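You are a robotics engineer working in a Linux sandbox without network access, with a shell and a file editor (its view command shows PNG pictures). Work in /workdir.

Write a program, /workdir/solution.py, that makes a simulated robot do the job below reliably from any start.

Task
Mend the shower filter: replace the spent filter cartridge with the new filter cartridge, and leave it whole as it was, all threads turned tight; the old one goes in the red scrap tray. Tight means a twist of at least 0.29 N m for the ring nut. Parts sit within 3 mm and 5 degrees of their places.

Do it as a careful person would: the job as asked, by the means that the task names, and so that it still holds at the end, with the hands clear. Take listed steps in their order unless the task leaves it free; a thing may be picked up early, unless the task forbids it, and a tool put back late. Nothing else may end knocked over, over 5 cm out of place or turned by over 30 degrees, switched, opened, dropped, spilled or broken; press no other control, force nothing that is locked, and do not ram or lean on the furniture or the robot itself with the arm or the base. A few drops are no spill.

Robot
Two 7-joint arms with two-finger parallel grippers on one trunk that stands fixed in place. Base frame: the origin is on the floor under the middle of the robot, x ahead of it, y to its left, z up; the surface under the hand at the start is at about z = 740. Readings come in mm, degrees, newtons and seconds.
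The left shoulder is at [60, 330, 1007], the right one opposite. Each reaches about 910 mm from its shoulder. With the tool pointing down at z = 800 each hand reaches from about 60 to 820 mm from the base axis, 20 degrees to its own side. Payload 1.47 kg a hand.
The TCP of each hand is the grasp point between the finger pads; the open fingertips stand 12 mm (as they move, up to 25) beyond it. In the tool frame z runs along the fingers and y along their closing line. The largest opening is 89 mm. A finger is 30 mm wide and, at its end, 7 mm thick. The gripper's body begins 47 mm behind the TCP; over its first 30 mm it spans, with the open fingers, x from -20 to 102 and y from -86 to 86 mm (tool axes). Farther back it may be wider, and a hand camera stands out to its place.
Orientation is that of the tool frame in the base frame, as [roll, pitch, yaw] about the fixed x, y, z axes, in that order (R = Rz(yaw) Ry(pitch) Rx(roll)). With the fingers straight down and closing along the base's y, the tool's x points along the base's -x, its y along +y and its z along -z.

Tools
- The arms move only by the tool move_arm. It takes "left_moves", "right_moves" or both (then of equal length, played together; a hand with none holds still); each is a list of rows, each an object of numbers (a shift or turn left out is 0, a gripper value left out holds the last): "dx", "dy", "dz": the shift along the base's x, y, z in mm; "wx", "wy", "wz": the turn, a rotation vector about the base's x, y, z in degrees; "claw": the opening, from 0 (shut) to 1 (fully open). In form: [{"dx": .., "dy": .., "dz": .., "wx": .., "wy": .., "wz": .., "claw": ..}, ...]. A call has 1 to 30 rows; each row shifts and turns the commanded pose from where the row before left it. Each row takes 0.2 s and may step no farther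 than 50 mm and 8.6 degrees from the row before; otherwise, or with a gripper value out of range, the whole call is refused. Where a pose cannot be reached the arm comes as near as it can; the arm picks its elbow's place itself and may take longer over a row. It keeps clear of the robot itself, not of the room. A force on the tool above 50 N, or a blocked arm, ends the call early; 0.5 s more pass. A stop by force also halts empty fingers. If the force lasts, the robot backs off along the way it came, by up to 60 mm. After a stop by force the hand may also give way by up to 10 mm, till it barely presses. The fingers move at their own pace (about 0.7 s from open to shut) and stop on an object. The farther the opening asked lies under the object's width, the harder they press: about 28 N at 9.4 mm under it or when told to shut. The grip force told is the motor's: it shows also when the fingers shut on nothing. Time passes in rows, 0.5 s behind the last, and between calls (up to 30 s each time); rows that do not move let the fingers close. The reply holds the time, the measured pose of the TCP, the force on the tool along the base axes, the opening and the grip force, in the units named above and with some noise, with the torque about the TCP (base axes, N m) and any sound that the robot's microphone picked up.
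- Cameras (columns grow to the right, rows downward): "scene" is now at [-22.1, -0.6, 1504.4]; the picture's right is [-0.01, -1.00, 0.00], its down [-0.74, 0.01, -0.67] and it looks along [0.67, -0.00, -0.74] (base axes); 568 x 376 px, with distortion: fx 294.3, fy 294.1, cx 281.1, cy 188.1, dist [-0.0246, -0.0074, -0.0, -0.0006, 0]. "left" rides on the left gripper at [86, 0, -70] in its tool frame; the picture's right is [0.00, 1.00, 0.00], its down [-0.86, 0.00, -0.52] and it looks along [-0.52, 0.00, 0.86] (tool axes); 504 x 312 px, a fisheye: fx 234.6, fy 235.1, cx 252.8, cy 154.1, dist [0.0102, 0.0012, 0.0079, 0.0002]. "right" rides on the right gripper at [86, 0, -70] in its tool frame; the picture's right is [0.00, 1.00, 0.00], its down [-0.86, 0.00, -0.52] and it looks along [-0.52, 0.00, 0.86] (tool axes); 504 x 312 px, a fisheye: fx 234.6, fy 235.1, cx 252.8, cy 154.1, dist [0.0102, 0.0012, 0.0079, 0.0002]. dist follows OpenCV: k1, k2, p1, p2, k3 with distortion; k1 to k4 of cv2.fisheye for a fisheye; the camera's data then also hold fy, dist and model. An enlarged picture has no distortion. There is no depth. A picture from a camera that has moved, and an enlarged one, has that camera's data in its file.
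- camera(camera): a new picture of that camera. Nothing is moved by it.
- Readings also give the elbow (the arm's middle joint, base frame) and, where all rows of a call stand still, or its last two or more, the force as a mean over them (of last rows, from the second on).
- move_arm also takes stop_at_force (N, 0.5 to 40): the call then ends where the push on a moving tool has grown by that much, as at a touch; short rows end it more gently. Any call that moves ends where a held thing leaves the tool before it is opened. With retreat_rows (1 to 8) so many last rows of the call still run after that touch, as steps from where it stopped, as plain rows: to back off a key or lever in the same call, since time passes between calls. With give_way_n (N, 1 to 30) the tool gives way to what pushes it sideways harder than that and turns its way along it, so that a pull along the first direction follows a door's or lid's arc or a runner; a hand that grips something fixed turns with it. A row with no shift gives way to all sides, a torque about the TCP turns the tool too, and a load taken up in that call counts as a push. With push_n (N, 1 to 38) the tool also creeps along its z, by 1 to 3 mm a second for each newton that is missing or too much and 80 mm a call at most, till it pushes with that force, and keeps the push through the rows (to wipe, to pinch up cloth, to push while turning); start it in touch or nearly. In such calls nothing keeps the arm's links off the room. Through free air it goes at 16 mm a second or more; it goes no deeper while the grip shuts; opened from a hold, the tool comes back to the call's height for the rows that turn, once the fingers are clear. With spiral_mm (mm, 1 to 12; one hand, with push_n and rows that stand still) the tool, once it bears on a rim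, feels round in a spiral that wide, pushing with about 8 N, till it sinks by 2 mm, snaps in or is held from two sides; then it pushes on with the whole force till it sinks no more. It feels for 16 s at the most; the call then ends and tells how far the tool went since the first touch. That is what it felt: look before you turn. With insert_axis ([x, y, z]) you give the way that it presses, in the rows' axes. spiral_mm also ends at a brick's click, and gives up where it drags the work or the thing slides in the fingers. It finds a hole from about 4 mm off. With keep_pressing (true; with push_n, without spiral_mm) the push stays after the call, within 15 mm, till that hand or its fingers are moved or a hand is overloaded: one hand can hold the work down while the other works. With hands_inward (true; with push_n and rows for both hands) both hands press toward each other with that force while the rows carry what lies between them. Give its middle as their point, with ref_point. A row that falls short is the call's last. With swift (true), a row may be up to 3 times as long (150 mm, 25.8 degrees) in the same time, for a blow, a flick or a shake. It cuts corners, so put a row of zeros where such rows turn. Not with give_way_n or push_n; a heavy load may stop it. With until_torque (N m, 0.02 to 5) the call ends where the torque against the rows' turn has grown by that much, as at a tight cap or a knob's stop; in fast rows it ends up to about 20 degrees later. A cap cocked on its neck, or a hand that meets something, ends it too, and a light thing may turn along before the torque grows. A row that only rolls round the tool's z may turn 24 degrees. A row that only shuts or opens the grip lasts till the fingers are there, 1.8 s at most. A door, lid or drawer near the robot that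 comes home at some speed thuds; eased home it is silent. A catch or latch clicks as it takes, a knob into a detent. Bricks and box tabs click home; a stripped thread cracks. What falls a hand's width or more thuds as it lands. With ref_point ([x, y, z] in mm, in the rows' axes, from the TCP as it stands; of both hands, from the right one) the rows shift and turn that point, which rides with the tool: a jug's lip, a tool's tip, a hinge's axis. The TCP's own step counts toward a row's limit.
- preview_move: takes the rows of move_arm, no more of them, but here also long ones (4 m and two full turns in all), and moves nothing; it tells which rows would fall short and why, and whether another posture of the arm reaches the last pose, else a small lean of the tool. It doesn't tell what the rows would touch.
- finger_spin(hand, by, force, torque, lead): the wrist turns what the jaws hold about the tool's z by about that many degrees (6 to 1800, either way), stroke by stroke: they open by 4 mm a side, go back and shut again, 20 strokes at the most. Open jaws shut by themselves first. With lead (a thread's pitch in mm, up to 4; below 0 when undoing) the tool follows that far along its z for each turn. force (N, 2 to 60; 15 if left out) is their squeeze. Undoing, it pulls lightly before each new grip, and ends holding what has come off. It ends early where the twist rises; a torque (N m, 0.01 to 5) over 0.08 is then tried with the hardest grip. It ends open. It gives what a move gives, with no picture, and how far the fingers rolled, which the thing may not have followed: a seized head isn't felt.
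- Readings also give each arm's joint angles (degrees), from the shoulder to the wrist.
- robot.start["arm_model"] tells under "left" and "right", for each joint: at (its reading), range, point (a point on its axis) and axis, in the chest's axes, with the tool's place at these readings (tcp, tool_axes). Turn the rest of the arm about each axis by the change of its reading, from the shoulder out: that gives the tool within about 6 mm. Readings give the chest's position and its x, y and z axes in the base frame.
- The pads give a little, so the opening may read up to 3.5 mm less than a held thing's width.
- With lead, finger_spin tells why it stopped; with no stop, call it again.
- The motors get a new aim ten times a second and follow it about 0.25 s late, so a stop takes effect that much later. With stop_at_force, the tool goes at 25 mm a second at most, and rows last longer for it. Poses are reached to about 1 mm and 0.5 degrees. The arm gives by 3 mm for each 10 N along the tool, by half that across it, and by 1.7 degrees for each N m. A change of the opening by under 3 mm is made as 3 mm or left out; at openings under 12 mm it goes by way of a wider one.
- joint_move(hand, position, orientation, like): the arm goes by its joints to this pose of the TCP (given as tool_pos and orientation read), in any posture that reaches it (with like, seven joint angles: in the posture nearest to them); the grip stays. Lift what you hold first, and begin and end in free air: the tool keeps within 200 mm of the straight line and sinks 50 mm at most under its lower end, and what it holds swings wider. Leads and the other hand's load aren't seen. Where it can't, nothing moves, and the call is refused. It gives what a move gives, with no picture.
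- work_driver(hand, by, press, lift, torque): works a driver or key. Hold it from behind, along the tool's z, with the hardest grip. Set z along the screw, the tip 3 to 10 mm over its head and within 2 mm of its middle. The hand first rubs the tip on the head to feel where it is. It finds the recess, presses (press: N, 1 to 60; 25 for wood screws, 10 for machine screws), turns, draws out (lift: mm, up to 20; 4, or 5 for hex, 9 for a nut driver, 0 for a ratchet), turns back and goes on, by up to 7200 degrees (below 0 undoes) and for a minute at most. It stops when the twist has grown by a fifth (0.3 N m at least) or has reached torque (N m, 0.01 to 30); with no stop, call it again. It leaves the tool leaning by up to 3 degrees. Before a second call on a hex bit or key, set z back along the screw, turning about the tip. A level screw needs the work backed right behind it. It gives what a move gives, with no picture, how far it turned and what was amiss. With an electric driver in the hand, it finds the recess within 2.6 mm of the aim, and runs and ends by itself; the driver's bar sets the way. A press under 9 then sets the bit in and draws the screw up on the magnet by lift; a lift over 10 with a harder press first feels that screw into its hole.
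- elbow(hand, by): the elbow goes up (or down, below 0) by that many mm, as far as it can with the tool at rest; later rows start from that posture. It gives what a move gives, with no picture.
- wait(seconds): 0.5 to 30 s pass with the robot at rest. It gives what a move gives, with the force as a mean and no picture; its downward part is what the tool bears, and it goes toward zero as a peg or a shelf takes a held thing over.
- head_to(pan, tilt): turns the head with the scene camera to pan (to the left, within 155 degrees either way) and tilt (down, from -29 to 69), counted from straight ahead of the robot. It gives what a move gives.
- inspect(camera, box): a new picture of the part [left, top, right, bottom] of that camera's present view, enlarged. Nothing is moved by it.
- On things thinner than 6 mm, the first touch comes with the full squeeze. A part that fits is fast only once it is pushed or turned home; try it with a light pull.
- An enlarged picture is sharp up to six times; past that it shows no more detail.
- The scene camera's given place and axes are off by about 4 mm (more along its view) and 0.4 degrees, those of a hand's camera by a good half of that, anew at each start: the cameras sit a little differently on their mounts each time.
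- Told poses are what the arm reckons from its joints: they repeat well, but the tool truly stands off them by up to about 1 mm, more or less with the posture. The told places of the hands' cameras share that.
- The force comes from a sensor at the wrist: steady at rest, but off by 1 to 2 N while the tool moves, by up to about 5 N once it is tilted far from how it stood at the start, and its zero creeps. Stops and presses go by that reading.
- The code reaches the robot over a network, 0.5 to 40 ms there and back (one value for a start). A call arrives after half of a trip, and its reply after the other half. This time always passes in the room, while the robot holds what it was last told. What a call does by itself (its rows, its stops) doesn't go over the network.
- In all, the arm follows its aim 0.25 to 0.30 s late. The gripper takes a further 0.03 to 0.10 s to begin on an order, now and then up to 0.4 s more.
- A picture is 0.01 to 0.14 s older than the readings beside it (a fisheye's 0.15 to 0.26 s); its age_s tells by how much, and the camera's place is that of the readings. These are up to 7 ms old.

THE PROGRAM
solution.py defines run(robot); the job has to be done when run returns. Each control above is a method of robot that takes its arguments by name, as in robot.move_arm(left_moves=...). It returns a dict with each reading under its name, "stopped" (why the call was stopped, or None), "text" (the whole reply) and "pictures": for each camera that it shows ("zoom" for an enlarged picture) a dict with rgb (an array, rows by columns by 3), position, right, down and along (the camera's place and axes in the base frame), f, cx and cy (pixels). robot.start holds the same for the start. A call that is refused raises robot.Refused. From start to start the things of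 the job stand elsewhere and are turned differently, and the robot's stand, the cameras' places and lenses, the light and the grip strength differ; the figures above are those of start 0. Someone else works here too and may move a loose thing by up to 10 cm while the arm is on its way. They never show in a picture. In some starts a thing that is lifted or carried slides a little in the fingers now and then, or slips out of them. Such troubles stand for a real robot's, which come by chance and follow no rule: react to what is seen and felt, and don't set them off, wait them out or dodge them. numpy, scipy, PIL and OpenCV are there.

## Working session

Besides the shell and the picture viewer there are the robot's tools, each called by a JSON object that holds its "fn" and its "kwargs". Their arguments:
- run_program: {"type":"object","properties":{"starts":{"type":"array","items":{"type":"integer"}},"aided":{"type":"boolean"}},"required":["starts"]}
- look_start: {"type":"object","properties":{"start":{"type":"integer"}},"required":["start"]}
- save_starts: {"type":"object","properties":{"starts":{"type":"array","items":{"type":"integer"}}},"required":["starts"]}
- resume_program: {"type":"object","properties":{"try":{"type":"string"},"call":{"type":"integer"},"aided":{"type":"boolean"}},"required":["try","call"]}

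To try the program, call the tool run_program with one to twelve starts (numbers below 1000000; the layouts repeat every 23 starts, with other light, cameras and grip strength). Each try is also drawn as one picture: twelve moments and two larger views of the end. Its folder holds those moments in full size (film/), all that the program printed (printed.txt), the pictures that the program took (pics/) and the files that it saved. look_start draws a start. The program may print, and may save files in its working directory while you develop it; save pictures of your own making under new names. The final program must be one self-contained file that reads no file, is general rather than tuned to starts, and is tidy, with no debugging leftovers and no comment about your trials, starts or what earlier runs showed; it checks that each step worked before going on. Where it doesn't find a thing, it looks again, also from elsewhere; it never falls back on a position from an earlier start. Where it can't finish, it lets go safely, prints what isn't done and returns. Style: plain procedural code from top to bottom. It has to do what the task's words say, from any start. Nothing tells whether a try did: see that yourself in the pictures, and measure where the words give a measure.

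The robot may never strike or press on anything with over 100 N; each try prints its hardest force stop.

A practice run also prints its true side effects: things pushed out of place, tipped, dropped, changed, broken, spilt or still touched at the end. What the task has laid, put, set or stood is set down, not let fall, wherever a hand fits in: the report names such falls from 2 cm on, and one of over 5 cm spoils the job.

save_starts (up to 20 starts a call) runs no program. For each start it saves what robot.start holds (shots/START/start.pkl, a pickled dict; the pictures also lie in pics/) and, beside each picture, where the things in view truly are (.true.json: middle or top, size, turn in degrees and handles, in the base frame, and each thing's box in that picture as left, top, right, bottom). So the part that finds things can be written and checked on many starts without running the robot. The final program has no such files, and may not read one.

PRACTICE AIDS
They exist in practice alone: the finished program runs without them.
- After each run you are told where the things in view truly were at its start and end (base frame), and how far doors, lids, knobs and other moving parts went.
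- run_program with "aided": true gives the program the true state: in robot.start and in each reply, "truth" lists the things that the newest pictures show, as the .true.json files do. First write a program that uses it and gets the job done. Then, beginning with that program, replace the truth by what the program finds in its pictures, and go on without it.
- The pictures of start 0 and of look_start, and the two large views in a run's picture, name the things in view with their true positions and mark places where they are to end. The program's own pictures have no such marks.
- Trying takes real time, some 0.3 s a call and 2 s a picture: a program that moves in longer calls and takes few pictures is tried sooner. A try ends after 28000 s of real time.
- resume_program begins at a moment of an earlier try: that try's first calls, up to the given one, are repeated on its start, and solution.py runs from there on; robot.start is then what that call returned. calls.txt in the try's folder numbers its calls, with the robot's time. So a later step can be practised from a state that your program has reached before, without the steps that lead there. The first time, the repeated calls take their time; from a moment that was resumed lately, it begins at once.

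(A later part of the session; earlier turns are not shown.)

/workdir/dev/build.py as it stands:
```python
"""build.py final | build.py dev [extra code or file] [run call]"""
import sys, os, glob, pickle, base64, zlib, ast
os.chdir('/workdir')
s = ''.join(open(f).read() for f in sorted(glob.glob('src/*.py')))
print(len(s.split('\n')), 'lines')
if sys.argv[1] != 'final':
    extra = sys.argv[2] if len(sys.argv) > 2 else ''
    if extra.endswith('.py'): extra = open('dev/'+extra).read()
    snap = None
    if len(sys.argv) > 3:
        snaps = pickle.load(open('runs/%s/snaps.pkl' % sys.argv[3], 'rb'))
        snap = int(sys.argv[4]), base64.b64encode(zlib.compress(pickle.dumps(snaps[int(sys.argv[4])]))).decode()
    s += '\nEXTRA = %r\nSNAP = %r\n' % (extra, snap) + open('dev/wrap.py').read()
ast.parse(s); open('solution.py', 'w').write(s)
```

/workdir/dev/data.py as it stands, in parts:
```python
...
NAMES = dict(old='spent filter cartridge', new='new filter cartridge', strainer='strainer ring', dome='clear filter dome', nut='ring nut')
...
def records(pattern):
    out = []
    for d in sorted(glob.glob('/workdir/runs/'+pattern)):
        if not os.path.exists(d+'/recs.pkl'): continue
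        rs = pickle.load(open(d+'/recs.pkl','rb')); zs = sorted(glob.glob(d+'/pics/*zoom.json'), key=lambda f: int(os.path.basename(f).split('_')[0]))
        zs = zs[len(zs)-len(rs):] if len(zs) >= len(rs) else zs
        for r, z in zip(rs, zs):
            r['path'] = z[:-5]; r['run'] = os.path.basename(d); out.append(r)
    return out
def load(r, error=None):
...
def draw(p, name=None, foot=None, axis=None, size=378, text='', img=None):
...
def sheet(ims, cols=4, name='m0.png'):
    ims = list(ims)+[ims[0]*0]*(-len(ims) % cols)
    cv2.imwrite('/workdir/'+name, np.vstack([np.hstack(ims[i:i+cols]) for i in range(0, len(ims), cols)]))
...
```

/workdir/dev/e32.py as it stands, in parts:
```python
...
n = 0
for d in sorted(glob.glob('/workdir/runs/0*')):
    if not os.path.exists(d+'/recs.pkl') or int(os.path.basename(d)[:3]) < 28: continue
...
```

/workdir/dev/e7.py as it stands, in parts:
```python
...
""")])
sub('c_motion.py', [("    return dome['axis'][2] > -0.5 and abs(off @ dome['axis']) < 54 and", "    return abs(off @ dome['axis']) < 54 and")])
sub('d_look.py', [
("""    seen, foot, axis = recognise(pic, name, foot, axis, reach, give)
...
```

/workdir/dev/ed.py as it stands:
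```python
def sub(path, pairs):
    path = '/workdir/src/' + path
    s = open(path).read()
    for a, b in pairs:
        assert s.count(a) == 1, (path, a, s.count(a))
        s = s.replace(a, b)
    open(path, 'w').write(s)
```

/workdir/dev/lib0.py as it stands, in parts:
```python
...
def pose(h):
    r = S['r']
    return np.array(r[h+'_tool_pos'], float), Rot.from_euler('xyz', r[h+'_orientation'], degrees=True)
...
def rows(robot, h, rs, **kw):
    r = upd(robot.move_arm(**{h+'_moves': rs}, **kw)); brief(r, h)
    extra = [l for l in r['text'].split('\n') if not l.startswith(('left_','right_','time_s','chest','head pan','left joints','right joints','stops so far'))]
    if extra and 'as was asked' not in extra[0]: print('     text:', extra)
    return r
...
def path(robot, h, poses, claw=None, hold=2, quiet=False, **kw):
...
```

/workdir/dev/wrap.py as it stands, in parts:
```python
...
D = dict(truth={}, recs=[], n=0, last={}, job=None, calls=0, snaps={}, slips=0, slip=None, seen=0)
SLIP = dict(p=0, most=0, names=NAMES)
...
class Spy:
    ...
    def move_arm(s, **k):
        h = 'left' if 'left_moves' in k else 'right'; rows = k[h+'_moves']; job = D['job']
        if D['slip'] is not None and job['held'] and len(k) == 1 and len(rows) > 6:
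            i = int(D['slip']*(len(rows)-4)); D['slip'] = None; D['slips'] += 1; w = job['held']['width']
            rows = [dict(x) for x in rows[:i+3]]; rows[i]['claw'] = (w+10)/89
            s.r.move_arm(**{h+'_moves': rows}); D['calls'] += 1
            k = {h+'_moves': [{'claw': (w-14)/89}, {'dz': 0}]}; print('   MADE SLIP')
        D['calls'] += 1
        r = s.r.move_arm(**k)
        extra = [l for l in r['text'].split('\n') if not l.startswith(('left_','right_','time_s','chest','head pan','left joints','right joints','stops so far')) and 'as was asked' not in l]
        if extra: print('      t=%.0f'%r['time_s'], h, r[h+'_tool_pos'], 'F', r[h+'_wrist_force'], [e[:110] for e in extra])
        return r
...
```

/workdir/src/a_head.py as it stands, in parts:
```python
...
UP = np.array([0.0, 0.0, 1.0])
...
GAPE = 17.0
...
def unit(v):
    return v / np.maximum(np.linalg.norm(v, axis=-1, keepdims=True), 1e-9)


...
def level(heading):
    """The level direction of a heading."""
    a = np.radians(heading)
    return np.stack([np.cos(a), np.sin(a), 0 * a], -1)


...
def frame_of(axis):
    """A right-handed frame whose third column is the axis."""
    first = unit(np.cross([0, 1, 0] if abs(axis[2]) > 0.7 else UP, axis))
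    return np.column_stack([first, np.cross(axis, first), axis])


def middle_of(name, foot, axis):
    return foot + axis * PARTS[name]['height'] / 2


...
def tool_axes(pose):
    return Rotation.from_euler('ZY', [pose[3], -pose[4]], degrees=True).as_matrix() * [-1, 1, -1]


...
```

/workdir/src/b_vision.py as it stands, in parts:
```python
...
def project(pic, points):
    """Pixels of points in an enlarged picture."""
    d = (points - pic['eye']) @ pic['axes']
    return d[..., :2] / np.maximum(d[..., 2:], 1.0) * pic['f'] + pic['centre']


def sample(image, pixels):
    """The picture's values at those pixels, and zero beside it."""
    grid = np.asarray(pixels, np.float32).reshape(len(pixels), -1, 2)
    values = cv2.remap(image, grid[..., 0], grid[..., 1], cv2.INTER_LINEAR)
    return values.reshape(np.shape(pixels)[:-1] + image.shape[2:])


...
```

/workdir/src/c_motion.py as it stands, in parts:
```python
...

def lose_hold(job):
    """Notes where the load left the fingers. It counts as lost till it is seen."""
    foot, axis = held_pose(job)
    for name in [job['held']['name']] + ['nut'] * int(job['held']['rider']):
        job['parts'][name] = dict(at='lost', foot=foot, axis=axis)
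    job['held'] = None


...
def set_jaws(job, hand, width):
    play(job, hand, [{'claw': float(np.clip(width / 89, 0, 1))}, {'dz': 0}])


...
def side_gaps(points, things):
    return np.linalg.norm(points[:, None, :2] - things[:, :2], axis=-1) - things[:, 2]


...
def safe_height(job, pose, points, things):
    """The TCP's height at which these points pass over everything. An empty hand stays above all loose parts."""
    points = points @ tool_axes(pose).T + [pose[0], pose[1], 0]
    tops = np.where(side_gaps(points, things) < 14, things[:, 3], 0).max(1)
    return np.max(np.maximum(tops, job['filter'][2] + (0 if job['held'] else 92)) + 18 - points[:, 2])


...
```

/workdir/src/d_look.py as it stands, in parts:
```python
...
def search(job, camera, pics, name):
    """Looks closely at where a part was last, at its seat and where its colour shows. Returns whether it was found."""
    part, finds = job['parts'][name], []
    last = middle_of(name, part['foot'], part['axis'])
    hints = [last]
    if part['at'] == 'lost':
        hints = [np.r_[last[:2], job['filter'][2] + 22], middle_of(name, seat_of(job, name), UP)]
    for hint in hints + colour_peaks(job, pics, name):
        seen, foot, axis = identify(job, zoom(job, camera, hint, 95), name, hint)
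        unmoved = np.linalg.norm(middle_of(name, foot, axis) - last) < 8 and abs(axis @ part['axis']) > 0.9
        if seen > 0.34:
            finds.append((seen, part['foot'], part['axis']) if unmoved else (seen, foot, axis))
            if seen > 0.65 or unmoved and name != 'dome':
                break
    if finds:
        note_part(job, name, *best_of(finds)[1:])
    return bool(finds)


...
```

```bash
cd /workdir && for s in 55 56; do echo "-- $s"; grep -B3 -A5 "passed its limit" runs/050_start$s/log.txt | cut -c1-175; done; echo "-- 51"; grep -B5 -A8 "was blocked" runs/050_start51/log.txt | cut -c1-175 | head -20
```

```text
-- 55
   #48 l old seen 0.55 [708.1  99.5 825. ] tilt 0.0 moved [-0.2  0.3  0.4] | true [708.0, 99.0, 860.0] tilt 0 err [0.1 0.5 1. ]
   MADE SLIP
   #49 l old seen 0.13 None | true [708.0, 110.0, 833.0] tilt 17
      t=529 left [705.5, 122.6, 883.8] F [1.7, -1.7, 2.6] ['stopped in row 4 (left hand): the force on the tool passed its limit at 51 N (the readings are from after the ']
Setback: the spent cartridge slipped out of the fingers.
== stock call 333 t=529 free
   #52 s ident old at [713. 125. 762.] seen 0.14 [693.9  97.8 793.5] tilt 0 head 38 | true [344.0, 469.0, 1016.0] tilt 38 err [ 349.9 -371.2 -186.5]
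   #53 s ident old at [708. 101. 829.] seen 0.16 [694.2  97.4 793.5] tilt 0 head 99 | true [344.0, 469.0, 1015.0] tilt 38 err [ 350.2 -371.6 -185.5]
   #54 s ident old at [726. 363. 762.] seen 0.35 [715.6 379.2 757.6] tilt 91 head -88 | true [344.0, 469.0, 1015.0] tilt 38 err [ 372.8 -125.8 -258. ]
-- 56
   #88 r dome seen 0.70 [530.9  22.1 771.3] tilt 0.2 moved [ 0.4 -0.1 -0.1] | true [531.0, 22.0, 817.0] tilt 0 err [0.1 0.  0.8]
   #89 r dome seen 0.75 [657.8 -99.6 900.4] tilt 0.2 moved [-0.2  0.3 -0.2] | true [658.0, -99.0, 946.0] tilt 1 err [-0.2 -0.4  0.9]
lower t=686 [650.6 -96.7 852.  -21.9  35.2] twist 43 now [651.1 -96.4 965.  -22.   35.1] held [30.9  0.1 57.8] True
      t=698 right [650.1, -97.4, 861.8] F [0.1, 0.4, -0.6] ['stopped in row 24 (right hand): the force on the tool passed its limit at 50 N (the readings are from after th']
let_go t=700 [650.9 -96.9 850.8 -22.   35.3]
   #90 r dome seen 0.78 [658.2 -99.9 787. ] tilt 0.2 moved [-0.3  0.2  1.2] | true [658.0, -100.0, 832.0] tilt 0 err [0.2 0.3 1.5]
== stock call 414 t=704 free
   #93 s ident old at [698. 159. 781.] seen 0.80 [702.8 159.5 741. ] tilt 0 head -104 | true [698.0, 159.0, 780.0] tilt 0 err [ 4.8  0.5 -3. ]
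   #94 s ident strainer at [659. -99. 763.] seen 0.04 [672.6 -67.2 741. ] tilt 0 head 1 | true [658.0, -100.0, 862.0] tilt 0 err [  14.6   32.8 -114. ]
-- 51
   #57 l new seen 0.93 [ 618.8 -207.3  740.7] tilt 0.0 moved [-1.3 -0.7  0.3] | true [619.0, -207.0, 776.0] tilt 0 err [-0.2 -0.3  0.7]
   #58 l new seen 0.56 [ 619.4 -206.9  741.4] tilt 0.0 moved [0.6 0.4 0.7] | true [619.0, -207.0, 776.0] tilt 0 err [0.4 0.1 1.4]
   #59 l new seen 0.41 [ 619.2 -208.1  758.2] tilt 0.4 moved [ 0.3 -0.5 -0.4] | true [618.0, -208.0, 793.0] tilt 1 err [ 1.  -0.2  1.2]
   MADE SLIP
   #60 l new seen 0.51 [ 631.4 -134.   741.5] tilt 0.3 moved [ -2.3  -0.4 -16.5] | true [631.0, -133.0, 776.0] tilt 1 err [ 0.3 -0.8  1.5]
      t=591 left [639.2, -31.6, 821.4] F [-0.1, -1.4, 1.0] ['stopped in row 7 (left hand): the arm was blocked; the commanded pose is now the measured one']
Setback: the left hand did not get there (stopped in row 7 (left hand): the arm was blocked; the commanded pose is now the measured one).
put_aside t=591 
   #61 l new seen 0.16 None | true [637.0, -34.0, 858.0] tilt 35
   #62 l new seen 0.17 None | true [498.0, -200.0, 792.0] tilt 34
lower t=604 [ 501.9 -198.2  809.7   -6.7   45.1] twist 43 now [ 502.3 -198.   827.1   -6.7   45.2] held [43.2 -0.8 54.8] False
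let_go t=607 [ 501.8 -198.5  813.5   -6.7   45.2]
   #63 l new seen 0.18 None | true [513.0, -215.0, 756.0] tilt 90
Setback: the new cartridge is not where it was.
== stock call 362 t=610 free
```

```bash
cd /workdir && grep -E " (68[4-9]|69[0-9])\.[0-9] " runs/050_start56/calls.txt | tr '\n' ';'; grep -m1 ^filter runs/050_start56/log.txt; cat > solution.py <<'EOF'
import numpy as np
def run(robot):
    r = robot.start
    p0 = np.array(r['right_tool_pos']); print(p0)
    def go(p, n, **k):
        nonlocal r
        d = (np.array(p) - r['right_tool_pos']) / n
        r = robot.move_arm(right_moves=[dict(dx=d[0], dy=d[1], dz=d[2])]*n + [{'dz': 0}], **k)
    for off in [(0, 0), (-1, 0), (1, 0), (0, -1), (0, 1), (-1, -1), (0, -2), (-2, 0)]:
        out = []
        for k in range(5):
            xy = np.array([650.6, -96.7]) + off
            go([*xy, 872 + 0.4*k], 8); go([*xy, 872 + 0.4*k], 1)
            go([*xy, 856 + 0.4*k], 8, stop_at_force=3.5)
            s = r['stopped'] or ''
            out.append('%s%s' % (np.round(r['right_tool_pos']-np.array([650.6, -96.7, 851]), 1).tolist(), ' LIMIT' + s.split('limit at')[1][:5] if 'limit' in s else ' touch' if s else ''))
            go([*r['right_tool_pos'][:2], 872], 10, stop_at_force=15)
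            if r['stopped']: out.append('UPSTOP')
        print(off, ' '.join(out))
EOF
```

```text
405 684.1 s move_arm;406 684.2 s inspect;407 685.2 s move_arm;408 686.2 s move_arm;409 692.8 s move_arm;410 698.0 s move_arm;filter [658.1 -99.6 741. ] errors [-0.4  0.7 -0.7] [-1.7 -0.3  5. ] [ 7.3 -0.2  7.5]
```

{"fn": "resume_program", "kwargs": {"try": "050_start56", "call": 409}}

```text
start 56: the program ran to its end; ended at 1022 s after 160 calls; force stops 0; side effects: sf dome is still touched; picture: runs/051_start56/film.png
truly, at the start (base frame, mm): new filter cartridge middle [587.0, -195.0, 776.0], turned 10.0 degrees; strainer ring middle [658.0, -100.0, 862.0], turned -90.0 degrees; clear filter dome middle [658.0, -100.0, 832.0], turned -90.0 degrees; ring nut middle [658.0, -100.0, 785.0], turned -90.0 degrees; spent filter cartridge middle [658.0, -100.0, 829.0], turned -90.0 degrees; scrap top [698.0, 160.0, 744.0], turned -90.0 degrees
truly, at the end (base frame, mm): new filter cartridge middle [657.0, -100.0, 829.0], turned 10.0 degrees; strainer ring middle [657.0, -100.0, 862.0], turned -105.0 degrees; clear filter dome middle [656.0, -100.0, 842.0], turned -100.0 degrees; ring nut middle [656.0, -100.0, 802.0], turned -54.0 degrees; spent filter cartridge middle [698.0, 159.0, 780.0], turned -105.0 degrees; scrap top [698.0, 160.0, 744.0], turned -90.0 degrees; shower filter leaflet middle [899.0, -81.0, 873.0], turned -86.0 degrees; red scrap tray middle [698.0, 160.0, 752.0], turned -90.0 degrees
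[650.6 -96.7 905.3]
(0, 0) [0.3, 0.2, 5.0] [0.0, -0.4, 5.2] [0.0, 0.5, 6.1] [-0.7, -0.1, 6.2] [0.0, -0.5, 9.1] touch
(-1, 0) [-0.7, 0.3, 4.9] [-0.6, -0.5, 6.5] [-1.1, 0.0, 6.1] [-0.6, 0.3, 5.7] [-0.9, -0.4, 6.0]
(1, 0) [1.3, 0.4, 5.9] [0.4, -0.2, 11.6] touch [0.9, -0.1, 5.0] [1.2, -1.3, 6.2] [0.7, 0.1, 6.2]
(0, -1) [0.3, -1.1, 5.5] [0.0, -0.9, 5.4] [0.2, -0.7, 6.5] [0.1, -0.5, 6.1] [0.8, -0.7, 6.3]
(0, 1) [-1.0, 0.5, 10.1] touch [0.3, 1.5, 15.6] touch [-0.4, 0.8, 15.5] touch [0.0, 1.0, 15.3] touch [0.5, 1.4, 15.4] touch
(-1, -1) [-0.3, -0.5, 6.3] [-0.5, 0.0, 5.9] [-0.8, -0.9, 5.9] [-1.0, -0.4, 10.9] touch [-0.8, -0.8, 6.5]
(0, -2) [0.1, -1.1, 6.9] [0.1, -1.5, 7.3] [-0.3, -1.8, 15.0] touch [-0.5, -1.7, 15.1] touch [-0.4, -1.7, 14.8] touch
(-2, 0) [-1.7, 0.7, 16.6] touch [-1.4, -0.3, 9.7] touch [-1.9, 0.6, 16.4] touch [-1.2, -0.1, 9.9] touch [-1.5, 0.6, 17.4] touch
```

```bash
cd /workdir && grep -h -o "passed its limit at [0-9]* N\|hardest at [0-9]* N" runs/0*/printed.txt runs/0*/log.txt | sort | uniq -c; cd dev && cat > /tmp/p5.py <<'EOF'
from ed import sub
sub('c_motion.py', [
('''    """The TCP's height at which these points pass over everything. An empty hand stays above all loose parts."""
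    points = points @ tool_axes(pose).T + [pose[0], pose[1], 0]
    tops = np.where(side_gaps(points, things) < 14, things[:, 3], 0).max(1)
    return np.max(np.maximum(tops, job['filter'][2] + (0 if job['held'] else 92)) + 18 - points[:, 2])
''', '''    """The TCP's height at which these points pass over everything. An empty hand stays above all loose parts;
    a load gets more room over tall things, as it may slide down on the way."""
    points, table = points @ tool_axes(pose).T + [pose[0], pose[1], 0], job['filter'][2]
    tops = np.where(side_gaps(points, things) < 14, things[:, 3], table).max(1)
    tops = tops + 12 * (tops > table + 40) if job['held'] else np.maximum(tops, table + 92)
    return np.max(tops + 18 - points[:, 2])
'''),
])
EOF
PYTHONPATH=. python3 /tmp/p5.py; sed -n '/== stock call 333/,/pick_up/p' ../runs/050_start55/log.txt | grep -E "Setback|stock|ident old.*seen 0.[3-9]|pick_up|shove" | cut -c1-170
```

```text
      1 hardest at 50 N
     15 hardest at 60 N
      8 passed its limit at 50 N
      1 passed its limit at 51 N
      2 passed its limit at 60 N
== stock call 333 t=529 free
   #54 s ident old at [726. 363. 762.] seen 0.35 [715.6 379.2 757.6] tilt 91 head -88 | true [344.0, 469.0, 1015.0] tilt 38 err [ 372.8 -125.8 -258. ]
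   #55 s ident old at [681. 363. 762.] seen 0.36 [713.8 378.7 759.5] tilt 92 head -87 | true [344.0, 469.0, 1015.0] tilt 38 err [ 372.  -126.2 -257. ]
   #56 s ident old at [726. 318. 762.] seen 0.36 [717.7 318.1 756.4] tilt 85 head 96 | true [344.0, 469.0, 1015.0] tilt 37 err [ 370.  -115.3 -255.4]
   #57 s ident old at [798. 378. 762.] seen 0.39 [788.4 411.9 756.5] tilt 89 head -179 | true [344.0, 469.0, 1015.0] tilt 37 err [ 408.4  -57.8 -257.8]
   #60 s ident old at [792. 423. 762.] seen 0.30 [800.8 414.6 756.8] tilt 90 head -89 | true [344.0, 469.0, 1015.0] tilt 37 err [ 457.6  -90.4 -258.4]
shove old None
Setback: no hand can take the spent cartridge.
== stock call 351 t=534 free
   #68 s ident old at [752. 411. 762.] seen 0.31 [801.4 414.9 756.5] tilt 89 head -90 | true [344.0, 469.0, 1015.0] tilt 37 err [ 457.2  -90.  -257.6]
   #70 s ident old at [726. 363. 762.] seen 0.35 [725.9 411.4 756.5] tilt 90 head 0 | true [344.0, 469.0, 1015.0] tilt 37 err [ 417.9  -57.5 -258.2]
   #71 s ident old at [681. 363. 762.] seen 0.37 [713.2 378.1 760.1] tilt 93 head -86 | true [344.0, 469.0, 1015.0] tilt 37 err [ 371.8 -126.7 -256.7]
   #72 s ident old at [726. 318. 762.] seen 0.36 [712.6 378.  760.5] tilt 93 head -86 | true [344.0, 469.0, 1015.0] tilt 37 err [ 371.3 -126.9 -256.5]
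   #74 s ident old at [798. 378. 762.] seen 0.39 [788.3 411.9 756.5] tilt 89 head -179 | true [344.0, 469.0, 1015.0] tilt 37 err [ 408.3  -57.9 -257.6]
shove old None
Setback: no hand can take the spent cartridge.
== stock call 365 t=534 free
   #82 s ident old at [752. 411. 762.] seen 0.31 [801.4 415.8 756.5] tilt 88 head -91 | true [344.0, 469.0, 1015.0] tilt 37 err [ 457.1  -89.2 -257.5]
   #84 s ident old at [726. 363. 762.] seen 0.37 [717.9 318.5 756.5] tilt 86 head 95 | true [344.0, 469.0, 1015.0] tilt 37 err [ 370.8 -114.7 -256.1]
   #85 s ident old at [681. 360. 762.] seen 0.36 [713.6 378.2 759.8] tilt 93 head -86 | true [344.0, 469.0, 1015.0] tilt 37 err [ 372.  -126.7 -256.9]
   #86 s ident old at [726. 318. 762.] seen 0.36 [712.7 378.1 760.4] tilt 93 head -86 | true [343.0, 469.0, 1015.0] tilt 37 err [ 372.3 -126.8 -256.5]
   #87 s ident old at [798. 330. 762.] seen 0.30 [802.1 308.3 757.4] tilt 91 head 90 | true [344.0, 469.0, 1015.0] tilt 37 err [ 457.8 -124.7 -258. ]
   #88 s ident old at [798. 381. 762.] seen 0.38 [788.3 412.  756.5] tilt 90 head -179 | true [344.0, 469.0, 1015.0] tilt 37 err [ 408.3  -57.4 -258.4]
shove old None
Setback: no hand can take the spent cartridge.
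== stock call 379 t=534 free
   #96 s ident old at [752. 411. 762.] seen 0.30 [801.6 415.1 756.5] tilt 89 head -90 | true [343.0, 469.0, 1015.0] tilt 37 err [ 458.6  -89.9 -258. ]
   #98 s ident old at [726. 363. 762.] seen 0.38 [714.5 378.9 758.7] tilt 92 head -87 | true [343.0, 469.0, 1015.0] tilt 37 err [ 373.3 -126.1 -257.4]
   #99 s ident old at [681. 360. 762.] seen 0.36 [713.5 378.2 759.9] tilt 93 head -86 | true [343.0, 469.0, 1015.0] tilt 37 err [ 373.  -126.6 -256.8]
   #100 s ident old at [726. 318. 762.] seen 0.35 [717.8 317.8 756.4] tilt 85 head 96 | true [343.0, 469.0, 1015.0] tilt 37 err [ 371.2 -115.5 -255.6]
   #101 s ident old at [798. 372. 762.] seen 0.36 [787.7 411.5 757.6] tilt 91 head -179 | true [343.0, 469.0, 1015.0] tilt 37 err [ 408.7  -57.8 -257.9]
pick_up t=534 new left [678.  204.5 794.4  32.   35. ] twist 44 hold 42
```

```bash
cd /workdir/dev && cat > e34.py <<'EOF'
from data import *
import collections
T = collections.defaultdict(list); F = collections.defaultdict(list)
for d in sorted(glob.glob('/workdir/runs/0*')):
    if not os.path.exists(d+'/recs.pkl') or int(os.path.basename(d)[:3]) < 33: continue
    rs = pickle.load(open(d+'/recs.pkl','rb'))
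    for r in rs:
        if 'ident' not in r: continue
        name = r['ident']; t = r['truth'].get(NAMES[name])
        if not t: continue
        m = middle_of(name, *r['out']); e = np.linalg.norm(m - t['centre'])
        item = (round(float(r['seen']), 2), os.path.basename(d)[1:].replace('_start', '/'), r['n'], t['tilt'])
        if e < 12: T[name].append(item)
        elif e > 70: F[name].append(item[:3] + (m[:2].round().tolist(),))
def uniq(v):
    out = []; s = set()
    for x in v:
        if x[1] not in s: s.add(x[1]); out.append(x)
    return out[:7]
for n in T:
    print(n, 'true lowest', uniq(sorted(T[n]))); print('   false highest', uniq(sorted(F[n], reverse=True)))
EOF
python3 e34.py | tr -d "'"
```

```text
new true lowest [(0.42, 50/55, 111, 0), (0.55, 33/7, 51, 0), (0.6, 37/7, 357, 90), (0.62, 38/7, 11, 90), (0.68, 39/23, 19, 0), (0.68, 40/29, 14, 0), (0.68, 50/53, 64, 0)]
   false highest [(0.2, 38/7, 63, [688.0, -156.0]), (0.16, 33/7, 95, [686.0, -158.0]), (0.15, 40/29, 13, [779.0, 57.0]), (0.15, 39/29, 13, [779.0, 57.0]), (0.14, 39/32, 13, [831.0, 58.0]), (0.13, 50/55, 13, [832.0, 64.0]), (0.13, 50/51, 15, [736.0, -35.0])]
dome true lowest [(0.33, 33/13, 34, 95), (0.61, 50/52, 46, 0), (0.62, 50/55, 104, 0), (0.63, 50/46, 31, 95), (0.65, 39/24, 31, 0), (0.66, 39/29, 74, 0), (0.66, 40/29, 30, 0)]
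   false highest [(0.38, 50/52, 84, [639.0, 89.0]), (0.36, 33/13, 44, [1064.0, 590.0]), (0.24, 50/53, 26, [874.0, -121.0]), (0.24, 33/21, 39, [953.0, 525.0]), (0.22, 50/46, 32, [797.0, -114.0]), (0.21, 39/24, 88, [870.0, 399.0]), (0.21, 33/17, 31, [875.0, 445.0])]
nut true lowest [(0.37, 39/28, 75, 0), (0.38, 50/46, 35, 90), (0.39, 39/24, 32, 0), (0.41, 50/56, 64, 0), (0.42, 43/35, 43, 0), (0.42, 43/43, 31, 0), (0.43, 33/7, 42, 0)]
   false highest [(0.26, 40/29, 90, [1045.0, 628.0]), (0.25, 39/29, 90, [1046.0, 628.0]), (0.25, 39/27, 110, [1043.0, 630.0]), (0.24, 40/28, 95, [1052.0, 524.0]), (0.24, 39/5, 89, [1049.0, 531.0]), (0.24, 39/28, 73, [1048.0, 524.0]), (0.23, 43/45, 93, [1051.0, 421.0])]
strainer true lowest [(0.2, 50/55, 134, 0), (0.24, 43/40, 91, 0), (0.63, 33/2, 85, 180), (0.7, 50/52, 41, 0), (0.74, 45/1009, 85, 0), (0.76, 33/17, 157, 0), (0.8, 50/49, 108, 0)]
   false highest [(0.35, 43/40, 92, [1015.0, 606.0]), (0.31, 33/7, 39, [1074.0, 449.0]), (0.2, 50/46, 125, [694.0, -104.0]), (0.19, 39/5, 104, [695.0, 0.0]), (0.16, 43/34, 27, [644.0, 103.0]), (0.14, 33/17, 156, [696.0, 0.0]), (0.12, 43/38, 27, [670.0, 16.0])]
old true lowest [(0.62, 50/53, 96, 90), (0.65, 50/46, 90, 90), (0.67, 39/31, 63, 0), (0.7, 38/7, 72, 90), (0.7, 50/50, 125, 0), (0.71, 40/31, 51, 0), (0.72, 33/7, 78, 90)]
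   false highest [(0.4, 50/55, 123, [716.0, 343.0]), (0.14, 50/49, 50, [644.0, -99.0]), (0.11, 50/46, 60, [643.0, -98.0])]
```

```bash
cd /workdir/dev && cat > /tmp/p6.py <<'EOF'
from ed import sub
sub('d_look.py', [
('''    """Looks closely at where a part was last, at its seat and where its colour shows. Returns whether it was found."""''',
 '''    """Looks closely at where a part was last, at its seat and where its colour shows. Returns whether it was found.
    The spent cartridge has to show more clearly than the others, as the tray's edges look brown too."""'''),
("        if seen > 0.34:", "        if seen > (0.47 if name == 'old' else 0.34):"),
])
sub('c_motion.py', [
('''            lose_hold(job)
            raise''', '''            lose_hold(job)
            set_jaws(job, hand, held['width'] + GAPE)
            raise'''),
])
EOF
PYTHONPATH=. python3 /tmp/p6.py; python3 - <<'EOF'
s=open('wrap.py').read()
a="""            k = {h+'_moves': [{'claw': (w-14)/89}, {'dz': 0}]}; print('   MADE SLIP')
"""
b="""            print('   MADE SLIP'); return dict(rr, stopped='the held thing left the tool')
"""
assert a in s
s=s.replace(a,b).replace("            s.r.move_arm(**{h+'_moves': rows}); D['calls'] += 1","            rr = s.r.move_arm(**{h+'_moves': rows}); D['calls'] += 1")
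open('wrap.py','w').write(s)
EOF
cd .. && python3 dev/build.py dev "SLIP.update(p=0.4, most=2, seed=11)"
```

```text
1321 lines
```

{"fn": "run_program", "kwargs": {"starts": [57,58,59,60,61,62,63,64,65,66,67,68], "aided": true}}

```text
start 57: the program ran to its end; ended at 1215 s after 657 calls; force stops 0; side effects: none; picture: runs/052_start57/film.png
truly, at the start (base frame, mm): new filter cartridge middle [560.0, 57.0, 776.0], turned 28.0 degrees; strainer ring middle [658.0, 100.0, 862.0], turned -90.0 degrees; clear filter dome middle [658.0, 100.0, 832.0], turned -90.0 degrees; ring nut middle [658.0, 100.0, 785.0], turned -90.0 degrees; spent filter cartridge middle [658.0, 100.0, 829.0], turned -90.0 degrees; scrap top [698.0, 360.0, 744.0], turned -90.0 degrees
truly, at the end (base frame, mm): new filter cartridge middle [657.0, 100.0, 829.0], turned 7.0 degrees; strainer ring middle [658.0, 100.0, 862.0], turned -124.0 degrees; clear filter dome middle [659.0, 100.0, 832.0], turned -70.0 degrees; ring nut middle [658.0, 100.0, 785.0], turned -95.0 degrees; spent filter cartridge middle [699.0, 362.0, 780.0], turned 155.0 degrees; scrap top [698.0, 360.0, 744.0], turned -90.0 degrees
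MADE SLIP
Setback: the clear dome slipped out of the fingers.
MADE SLIP
Setback: the spent cartridge slipped out of the fingers.
Done: the cartridge is replaced and the ring nut is tight.
END t=1215 cpu=40 made slips=2

start 58: the program ran to its end; ended at 1539 s after 1219 calls; force stops 0; side effects: none; picture: runs/052_start58/film.png
truly, at the start (base frame, mm): new filter cartridge middle [749.0, -31.0, 776.0], turned -149.0 degrees; strainer ring middle [658.0, -100.0, 862.0], turned -90.0 degrees; clear filter dome middle [658.0, -100.0, 832.0], turned -90.0 degrees; ring nut middle [658.0, -100.0, 785.0], turned -90.0 degrees; spent filter cartridge middle [658.0, -100.0, 829.0], turned -90.0 degrees; scrap top [698.0, 160.0, 744.0], turned -90.0 degrees
truly, at the end (base frame, mm): new filter cartridge middle [429.0, -100.0, 776.0], turned -126.0 degrees; strainer ring middle [571.0, -110.0, 747.0], turned -62.0 degrees; clear filter dome middle [530.0, 20.0, 786.0], turned -54.0 degrees; ring nut middle [530.0, 19.0, 749.0], turned 48.0 degrees; spent filter cartridge middle [697.0, 161.0, 780.0], turned -79.0 degrees; scrap top [698.0, 160.0, 744.0], turned -90.0 degrees
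MADE SLIP
Setback: the strainer ring slipped out of the fingers.
MADE SLIP
Setback: the new cartridge slipped out of the fingers.
Not done: the new cartridge is not in its place; the strainer ring is not in its place; the clear do
END t=1539 cpu=260 made slips=2

start 59: the program ran to its end; ended at 1203 s after 692 calls; force stops 0; side effects: none; picture: runs/052_start59/film.png
truly, at the start (base frame, mm): new filter cartridge middle [623.0, -231.0, 776.0], turned 154.0 degrees; strainer ring middle [658.0, 0.0, 862.0], turned -90.0 degrees; clear filter dome middle [658.0, 0.0, 832.0], turned -90.0 degrees; ring nut middle [658.0, 0.0, 785.0], turned -90.0 degrees; spent filter cartridge middle [658.0, 0.0, 829.0], turned -90.0 degrees; scrap top [698.0, 260.0, 744.0], turned -90.0 degrees; red scrap tray middle [698.0, 260.0, 752.0], turned -90.0 degrees
truly, at the end (base frame, mm): new filter cartridge middle [659.0, 0.0, 829.0], turned 177.0 degrees; strainer ring middle [659.0, -1.0, 862.0], turned -106.0 degrees; clear filter dome middle [658.0, 0.0, 832.0], turned -87.0 degrees; ring nut middle [658.0, 0.0, 785.0], turned 19.0 degrees; spent filter cartridge middle [700.0, 263.0, 780.0], turned -66.0 degrees; scrap top [698.0, 260.0, 744.0], turned -90.0 degrees
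MADE SLIP
Setback: the strainer ring slipped out of the fingers.
Done: the cartridge is replaced and the ring nut is tight.
END t=1202 cpu=38 made slips=1

start 60: the program ran to its end; ended at 1716 s after 1011 calls; force stops 0; side effects: none; picture: runs/052_start60/film.png
truly, at the start (base frame, mm): new filter cartridge middle [571.0, -159.0, 776.0], turned 0.0 degrees; strainer ring middle [708.0, -150.0, 862.0], turned -90.0 degrees; clear filter dome middle [708.0, -150.0, 832.0], turned -90.0 degrees; ring nut middle [708.0, -150.0, 785.0], turned -90.0 degrees; spent filter cartridge middle [708.0, -150.0, 829.0], turned -90.0 degrees; scrap top [748.0, 110.0, 744.0], turned -90.0 degrees
truly, at the end (base frame, mm): new filter cartridge middle [708.0, -149.0, 829.0], turned -40.0 degrees; strainer ring middle [708.0, -149.0, 862.0], turned -29.0 degrees; clear filter dome middle [707.0, -149.0, 832.0], turned -77.0 degrees; ring nut middle [708.0, -150.0, 785.0], turned -96.0 degrees; spent filter cartridge middle [736.0, 101.0, 760.0], turned 140.0 degrees; scrap top [748.0, 112.0, 744.0], turned -91.0 degrees
MADE SLIP
Setback: the strainer ring slipped out of the fingers.
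MADE SLIP
Setback: the spent cartridge slipped out of the fingers.
Setback: the clear dome did not go down.
Done: the cartridge is replaced and the ring nut is tight.
END t=1716 cpu=51 made slips=2

start 61: the program ran to its end; ended at 1238 s after 701 calls; force stops 0; side effects: none; picture: runs/052_start61/film.png
truly, at the start (base frame, mm): new filter cartridge middle [537.0, 53.0, 776.0], turned -108.0 degrees; strainer ring middle [658.0, 0.0, 862.0], turned -90.0 degrees; clear filter dome middle [658.0, 0.0, 832.0], turned -90.0 degrees; ring nut middle [658.0, 0.0, 785.0], turned -90.0 degrees; spent filter cartridge middle [658.0, 0.0, 829.0], turned -90.0 degrees; scrap top [698.0, 260.0, 744.0], turned -90.0 degrees
truly, at the end (base frame, mm): new filter cartridge middle [658.0, -1.0, 829.0], turned -107.0 degrees; strainer ring middle [658.0, 0.0, 862.0], turned -60.0 degrees; clear filter dome middle [658.0, 0.0, 832.0], turned -101.0 degrees; ring nut middle [658.0, 0.0, 785.0], turned -107.0 degrees; spent filter cartridge middle [686.0, 214.0, 780.0], turned -43.0 degrees; scrap top [698.0, 260.0, 744.0], turned -90.0 degrees
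MADE SLIP
Setback: the strainer ring slipped out of the fingers.
MADE SLIP
Setback: the spent cartridge slipped out of the fingers.
Done: the cartridge is replaced and the ring nut is tight.
END t=1238 cpu=34 made slips=2

start 62: the program ran to its end; ended at 1442 s after 853 calls; force stops 0; side effects: none; picture: runs/052_start62/film.png
truly, at the start (base frame, mm): new filter cartridge middle [625.0, -160.0, 776.0], turned 124.0 degrees; strainer ring middle [658.0, 0.0, 862.0], turned -90.0 degrees; clear filter dome middle [658.0, 0.0, 832.0], turned -90.0 degrees; ring nut middle [658.0, 0.0, 785.0], turned -90.0 degrees; spent filter cartridge middle [658.0, 0.0, 829.0], turned -90.0 degrees; scrap top [698.0, 260.0, 744.0], turned -90.0 degrees
truly, at the end (base frame, mm): new filter cartridge middle [658.0, -1.0, 829.0], turned 146.0 degrees; strainer ring middle [658.0, 0.0, 862.0], turned -71.0 degrees; clear filter dome middle [658.0, 0.0, 832.0], turned -113.0 degrees; ring nut middle [658.0, 0.0, 785.0], turned -43.0 degrees; spent filter cartridge middle [700.0, 264.0, 780.0], turned -67.0 degrees; scrap top [698.0, 260.0, 744.0], turned -90.0 degrees
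MADE SLIP
Setback: the clear dome slipped out of the fingers.
MADE SLIP
Setback: the strainer ring slipped out of the fingers.
Done: the cartridge is replaced and the ring nut is tight.
END t=1442 cpu=46 made slips=2

start 63: the program ran to its end; ended at 1302 s after 777 calls; force stops 0; side effects: none; picture: runs/052_start63/film.png
truly, at the start (base frame, mm): new filter cartridge middle [731.0, -230.0, 776.0], turned -162.0 degrees; strainer ring middle [658.0, 0.0, 862.0], turned -90.0 degrees; clear filter dome middle [658.0, 0.0, 832.0], turned -90.0 degrees; ring nut middle [658.0, 0.0, 785.0], turned -90.0 degrees; spent filter cartridge middle [658.0, 0.0, 829.0], turned -90.0 degrees; scrap top [698.0, 260.0, 744.0], turned -90.0 degrees; red scrap tray middle [698.0, 260.0, 752.0], turned -90.0 degrees
truly, at the end (base frame, mm): new filter cartridge middle [658.0, 0.0, 829.0], turned -152.0 degrees; strainer ring middle [658.0, 1.0, 862.0], turned -70.0 degrees; clear filter dome middle [658.0, 0.0, 832.0], turned -68.0 degrees; ring nut middle [658.0, 0.0, 785.0], turned -28.0 degrees; spent filter cartridge middle [698.0, 264.0, 780.0], turned -65.0 degrees; scrap top [698.0, 260.0, 744.0], turned -90.0 degrees
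MADE SLIP
Setback: the clear dome slipped out of the fingers.
Done: the cartridge is replaced and the ring nut is tight.
END t=1302 cpu=53 made slips=1

start 64: the program ran to its end; ended at 1422 s after 858 calls; force stops 0; side effects: none; picture: runs/052_start64/film.png
truly, at the start (base frame, mm): new filter cartridge middle [718.0, -63.0, 776.0], turned -156.0 degrees; strainer ring middle [658.0, 100.0, 862.0], turned -90.0 degrees; clear filter dome middle [658.0, 100.0, 832.0], turned -90.0 degrees; ring nut middle [658.0, 100.0, 785.0], turned -90.0 degrees; spent filter cartridge middle [658.0, 100.0, 829.0], turned -90.0 degrees; scrap top [698.0, 360.0, 744.0], turned -90.0 degrees; red scrap tray middle [698.0, 360.0, 752.0], turned -90.0 degrees
truly, at the end (base frame, mm): new filter cartridge middle [658.0, 101.0, 829.0], turned -126.0 degrees; strainer ring middle [658.0, 101.0, 862.0], turned 96.0 degrees; clear filter dome middle [659.0, 100.0, 832.0], turned -111.0 degrees; ring nut middle [658.0, 100.0, 785.0], turned -120.0 degrees; spent filter cartridge middle [699.0, 360.0, 780.0], turned -112.0 degrees; scrap top [698.0, 360.0, 744.0], turned -90.0 degrees
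MADE SLIP
Setback: the spent cartridge slipped out of the fingers.
MADE SLIP
Setback: the strainer ring slipped out of the fingers.
Done: the cartridge is replaced and the ring nut is tight.
END t=1422 cpu=48 made slips=2

start 65: the program ran to its end; ended at 1356 s after 800 calls; force stops 0; side effects: none; picture: runs/052_start65/film.png
truly, at the start (base frame, mm): new filter cartridge middle [736.0, -369.0, 776.0], turned 14.0 degrees; strainer ring middle [658.0, -100.0, 862.0], turned -90.0 degrees; clear filter dome middle [658.0, -100.0, 832.0], turned -90.0 degrees; ring nut middle [658.0, -100.0, 785.0], turned -90.0 degrees; spent filter cartridge middle [658.0, -100.0, 829.0], turned -90.0 degrees; scrap top [698.0, 160.0, 744.0], turned -90.0 degrees; red scrap tray middle [698.0, 160.0, 752.0], turned -90.0 degrees
truly, at the end (base frame, mm): new filter cartridge middle [658.0, -99.0, 829.0], turned 28.0 degrees; strainer ring middle [659.0, -100.0, 862.0], turned -90.0 degrees; clear filter dome middle [659.0, -100.0, 832.0], turned -69.0 degrees; ring nut middle [658.0, -100.0, 785.0], turned -73.0 degrees; spent filter cartridge middle [702.0, 161.0, 780.0], turned -42.0 degrees; scrap top [698.0, 160.0, 744.0], turned -90.0 degrees
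MADE SLIP
Setback: the clear dome slipped out of the fingers.
MADE SLIP
Setback: the clear dome slipped out of the fingers.
Done: the cartridge is replaced and the ring nut is tight.
END t=1356 cpu=66 made slips=2

start 66: the program ran to its end; ended at 1240 s after 692 calls; force stops 0; side effects: none; picture: runs/052_start66/film.png
truly, at the start (base frame, mm): new filter cartridge middle [602.0, -205.0, 776.0], turned -46.0 degrees; strainer ring middle [658.0, -100.0, 862.0], turned -90.0 degrees; clear filter dome middle [658.0, -100.0, 832.0], turned -90.0 degrees; ring nut middle [658.0, -100.0, 785.0], turned -90.0 degrees; spent filter cartridge middle [658.0, -100.0, 829.0], turned -90.0 degrees; scrap top [698.0, 160.0, 744.0], turned -90.0 degrees; red scrap tray middle [698.0, 160.0, 752.0], turned -90.0 degrees
truly, at the end (base frame, mm): new filter cartridge middle [658.0, -99.0, 829.0], turned -23.0 degrees; strainer ring middle [657.0, -99.0, 862.0], turned -79.0 degrees; clear filter dome middle [657.0, -100.0, 832.0], turned -87.0 degrees; ring nut middle [658.0, -100.0, 785.0], turned -19.0 degrees; spent filter cartridge middle [700.0, 158.0, 780.0], turned -63.0 degrees; scrap top [698.0, 160.0, 744.0], turned -90.0 degrees
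MADE SLIP
Setback: the clear dome slipped out of the fingers.
MADE SLIP
Setback: the new cartridge slipped out of the fingers.
Done: the cartridge is replaced and the ring nut is tight.
END t=1240 cpu=46 made slips=2

start 67: the program ran to its end; ended at 1278 s after 703 calls; force stops 0; side effects: none; picture: runs/052_start67/film.png
truly, at the start (base frame, mm): new filter cartridge middle [622.0, -81.0, 776.0], turned 140.0 degrees; strainer ring middle [658.0, 50.0, 862.0], turned -90.0 degrees; clear filter dome middle [658.0, 50.0, 832.0], turned -90.0 degrees; ring nut middle [658.0, 50.0, 785.0], turned -90.0 degrees; spent filter cartridge middle [658.0, 50.0, 829.0], turned -90.0 degrees; scrap top [698.0, 310.0, 744.0], turned -90.0 degrees
truly, at the end (base frame, mm): new filter cartridge middle [658.0, 49.0, 829.0], turned 171.0 degrees; strainer ring middle [658.0, 49.0, 862.0], turned 127.0 degrees; clear filter dome middle [658.0, 49.0, 832.0], turned -79.0 degrees; ring nut middle [658.0, 50.0, 785.0], turned -59.0 degrees; spent filter cartridge middle [700.0, 311.0, 780.0], turned -66.0 degrees; scrap top [698.0, 310.0, 744.0], turned -90.0 degrees
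MADE SLIP
Setback: the strainer ring slipped out of the fingers.
MADE SLIP
Setback: the clear dome slipped out of the fingers.
Done: the cartridge is replaced and the ring nut is tight.
END t=1278 cpu=48 made slips=2

start 68: the program ran to its end; ended at 1241 s after 708 calls; force stops 0; side effects: none; picture: runs/052_start68/film.png
truly, at the start (base frame, mm): new filter cartridge middle [662.0, -220.0, 776.0], turned 126.0 degrees; strainer ring middle [658.0, -100.0, 862.0], turned -90.0 degrees; clear filter dome middle [658.0, -100.0, 832.0], turned -90.0 degrees; ring nut middle [658.0, -100.0, 785.0], turned -90.0 degrees; spent filter cartridge middle [658.0, -100.0, 829.0], turned -90.0 degrees; scrap top [698.0, 160.0, 744.0], turned -90.0 degrees
truly, at the end (base frame, mm): new filter cartridge middle [658.0, -99.0, 829.0], turned 157.0 degrees; strainer ring middle [659.0, -99.0, 862.0], turned -32.0 degrees; clear filter dome middle [658.0, -99.0, 832.0], turned -89.0 degrees; ring nut middle [658.0, -100.0, 785.0], turned -75.0 degrees; spent filter cartridge middle [699.0, 161.0, 780.0], turned -69.0 degrees; scrap top [698.0, 160.0, 744.0], turned -90.0 degrees
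MADE SLIP
Setback: the strainer ring slipped out of the fingers.
MADE SLIP
Setback: the strainer ring slipped out of the fingers.
Done: the cartridge is replaced and the ring nut is tight.
END t=1241 cpu=37 made slips=2
```

```bash
cd /workdir && python3 - <<'EOF'
import pickle
for r in pickle.load(open('/workdir/runs/052_start61/recs.pkl','rb'))[:3]:
    for k in ('scrap', 'red scrap tray'):
        if k in r['truth']: print(r['truth'][k])
EOF
grep -A400 "new cartridge slipped" runs/052_start58/log.txt | grep -E "pick_up|ident new.*seen 0.[4-9]| new seen|let_go|shove" | head -22 | cut -c1-180
```

```text
{'name': 'scrap', 'top': [698.0, 260.0, 744.0], 'size': [124.0, 104.0], 'yaw': -90.0}
{'name': 'scrap', 'top': [698.0, 260.0, 744.0], 'size': [124.0, 104.0], 'yaw': -90.0}
{'name': 'scrap', 'top': [698.0, 260.0, 744.0], 'size': [124.0, 104.0], 'yaw': -90.0}
   #59 s ident new at [704. -64. 764.] seen 0.71 [790.4 -99.  758.6] tilt 91 head 133 | true [774.0, -81.0, 756.0] tilt 90 err [-8.3  8.2  2.3]
pick_up t=574 new right [754.6 -60.9 772.7 313.2  45. ] twist 68 hold 42
   #63 r new seen 0.76 [792.8 -99.9 757.6] tilt 90.5 moved [ 2.5 -0.8 -1.1] | true [774.0, -81.0, 756.0] tilt 90 err [-5.8  7.4  1.2]
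   #64 r new seen 1.00 [ 792.7 -100.6  759.5] tilt 90.5 moved [-0.1 -0.7  0.8] | true [774.0, -81.0, 756.0] tilt 90 err [-5.9  6.7  3.1]
   #65 r new seen 0.94 [ 793.1 -100.2  775.9] tilt 90.5 moved [ 0.1  0.2 -0.5] | true [774.0, -81.0, 773.0] tilt 90 err [-5.7  6.9  2.5]
   #66 r new seen 0.93 [429.2 -99.1 759.6] tilt 0.1 moved [-0.1  0.5 -0.3] | true [427.0, -99.0, 786.0] tilt 180 err [ 2.2 -0.   9.6]
   #67 r new seen 0.93 [ 430.7 -100.3  759.3] tilt 0.3 moved [ 0.1  0.  -0.3] | true [428.0, -100.0, 786.0] tilt 179 err [ 2.7 -0.1  9.3]
   #68 r new seen 0.93 [ 429.9 -100.5  759.9] tilt 0.2 moved [-0.3 -0.1  0.2] | true [428.0, -100.0, 787.0] tilt 180 err [ 1.9 -0.4  8.9]
   #69 r new seen 0.90 [430.3 -99.7 759.1] tilt 0.2 moved [ 0.2  0.2 -0.4] | true [428.0, -100.0, 786.0] tilt 180 err [2.3 0.4 9.1]
let_go t=646 [ 442.3 -110.7  801.6  -41.1  -46.2]
   #70 r new seen 0.99 [430.3 -99.3 749.8] tilt 0.3 moved [-0.9  0.8  0.9] | true [429.0, -100.0, 776.0] tilt 180 err [1.4 0.6 9.8]
   #74 s ident new at [430. -99. 786.] seen 0.72 [ 436.6 -102.3  742. ] tilt 0 head 63 | true [429.0, -100.0, 776.0] tilt 180 err [ 7.6 -2.3  2. ]
pick_up t=653 new right [ 428.3 -102.   795.9   -1.8   35. ] twist 34 hold 42
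   #78 r new seen 0.79 [429.8 -98.6 752.6] tilt 0.0 moved [-6.8  3.7 10.6] | true [429.0, -100.0, 776.0] tilt 180 err [ 0.8  1.4 12.6]
   #82 s ident new at [430. -99. 789.] seen 0.72 [ 436.6 -102.4  742. ] tilt 0 head 62 | true [429.0, -100.0, 776.0] tilt 180 err [ 7.6 -2.4  2. ]
pick_up t=666 new right [ 428.3 -102.1  795.9   -1.9   35. ] twist 34 hold 42
   #86 r new seen 0.76 [429.4 -98.4 752.3] tilt 0.0 moved [-7.2  4.1 10.3] | true [429.0, -100.0, 776.0] tilt 180 err [ 0.4  1.6 12.3]
   #90 s ident new at [429. -98. 788.] seen 0.73 [ 436.6 -102.4  742. ] tilt 0 head 61 | true [429.0, -100.0, 776.0] tilt 180 err [ 7.6 -2.4  2. ]
pick_up t=679 new right [428.9 -99.3 795.9 -21.9  35. ] twist 54 hold 42
   #94 r new seen 0.74 [429.7 -98.2 752.2] tilt 0.0 moved [-6.9  4.2 10.2] | true [429.0, -100.0, 776.0] tilt 180 err [ 0.7  1.8 12.2]
   #98 s ident new at [430. -98. 788.] seen 0.72 [ 436.6 -102.4  742. ] tilt 0 head 66 | true [429.0, -100.0, 776.0] tilt 180 err [ 7.6 -2.4  2. ]
pick_up t=692 new right [ 428.4 -100.7  795.9  -11.9   35. ] twist 44 hold 42
```

```bash
cd /workdir/dev && cat > e35.py <<'EOF'
from data import *
ims = []; rows = []
for r in records('05[02]_start*'):
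    name = r.get('name') or r.get('ident')
    if name not in ('old', 'new') or r['out'] is None: continue
    t = r['truth'].get(NAMES[name]); foot, axis = r['out']
    if not t or r.get('seen', 1) < 0.5: continue
    if t['tilt'] < 30 and (r['n'] % 7 or r['held']): continue
    pic = load(r); err = (middle_of(name, foot, axis) - t['centre'])
    facing = unit(pic['eye'] - foot - 31*axis) @ axis; face = 62 * (facing > 0)
    facing = unit(pic['eye'] - foot - face*axis) @ axis
    pts = np.array([foot + (rr * level(np.arange(0, 360, 10)) + UP * face) @ frame_of(axis).T for rr in (2.2, 11)])
    a, b = np.log(sample(pic['rgb'], project(pic, pts)).sum(-1) + 12)
    dark = np.median(b) - np.median(a)
    wrong = abs(err @ axis) > 7 or t['tilt'] > 170
    hole = (face == 0) != wrong
    rows.append((r['camera'][0] == 's', bool(hole), name, round(abs(float(facing)), 2), round(float(dark), 2), r['run'][-2:] + '#%d' % r['n'], t['tilt']))
    if t['tilt'] > 30 and not r['held'] and len(ims) < 12 and not (r['run'].endswith('58') and r['n'] > 74) and (name, r['run'], r['camera']) not in [i[0] for i in ims]:
        p2 = dict(pic); c = project(pic, foot + 36*axis); h = int(55*pic['scale']); x0, y0 = np.maximum(c.astype(int) - h, 0)
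        p2['raw'] = pic['raw'][y0:y0+2*h, x0:x0+2*h]
        ims.append(((name, r['run'], r['camera']), draw(p2, size=200, text='%s %.2f' % (rows[-1][5], dark))))
sheet([i[1] for i in ims], 6)
for scene in (0, 1):
  for name in ('new', 'old'):
    for hole in (0, 1):
        v = sorted([(x[4], x[3], x[5], x[6]) for x in rows if x[:3] == (scene, hole, name) and x[3] > 0.25], reverse=not hole)
        print('scene' if scene else 'hand', name, 'hole' if hole else 'spigot', len(v), v[:3])
EOF
python3 e35.py
```

```text
hand new spigot 17 [(0.41, 0.39, '62#63', 0), (0.3, 0.38, '64#70', 0), (0.25, 0.65, '47#82', 90)]
hand new hole 72 [(0.51, 0.67, '58#63', 90), (0.84, 0.57, '58#278', 180), (0.87, 0.56, '58#246', 180)]
hand old spigot 4 [(0.68, 0.57, '59#49', 0), (0.56, 0.56, '51#49', 0), (0.51, 0.66, '66#49', 0)]
hand old hole 3 [(0.13, 0.4, '60#61', 95), (0.96, 0.41, '60#59', 90), (1.36, 0.4, '60#60', 90)]
scene new spigot 24 [(0.26, 0.7, '55#14', 0), (0.2, 0.78, '61#49', 0), (0.19, 0.78, '61#14', 0)]
scene new hole 69 [(0.4, 0.37, '54#67', 90), (0.54, 0.52, '58#59', 90), (0.54, 0.54, '47#76', 90)]
scene old spigot 33 [(0.43, 0.67, '59#84', 0), (0.41, 0.66, '57#63', 0), (0.41, 0.63, '48#70', 0)]
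scene old hole 1 [(0.07, 0.62, '60#50', 90)]
```

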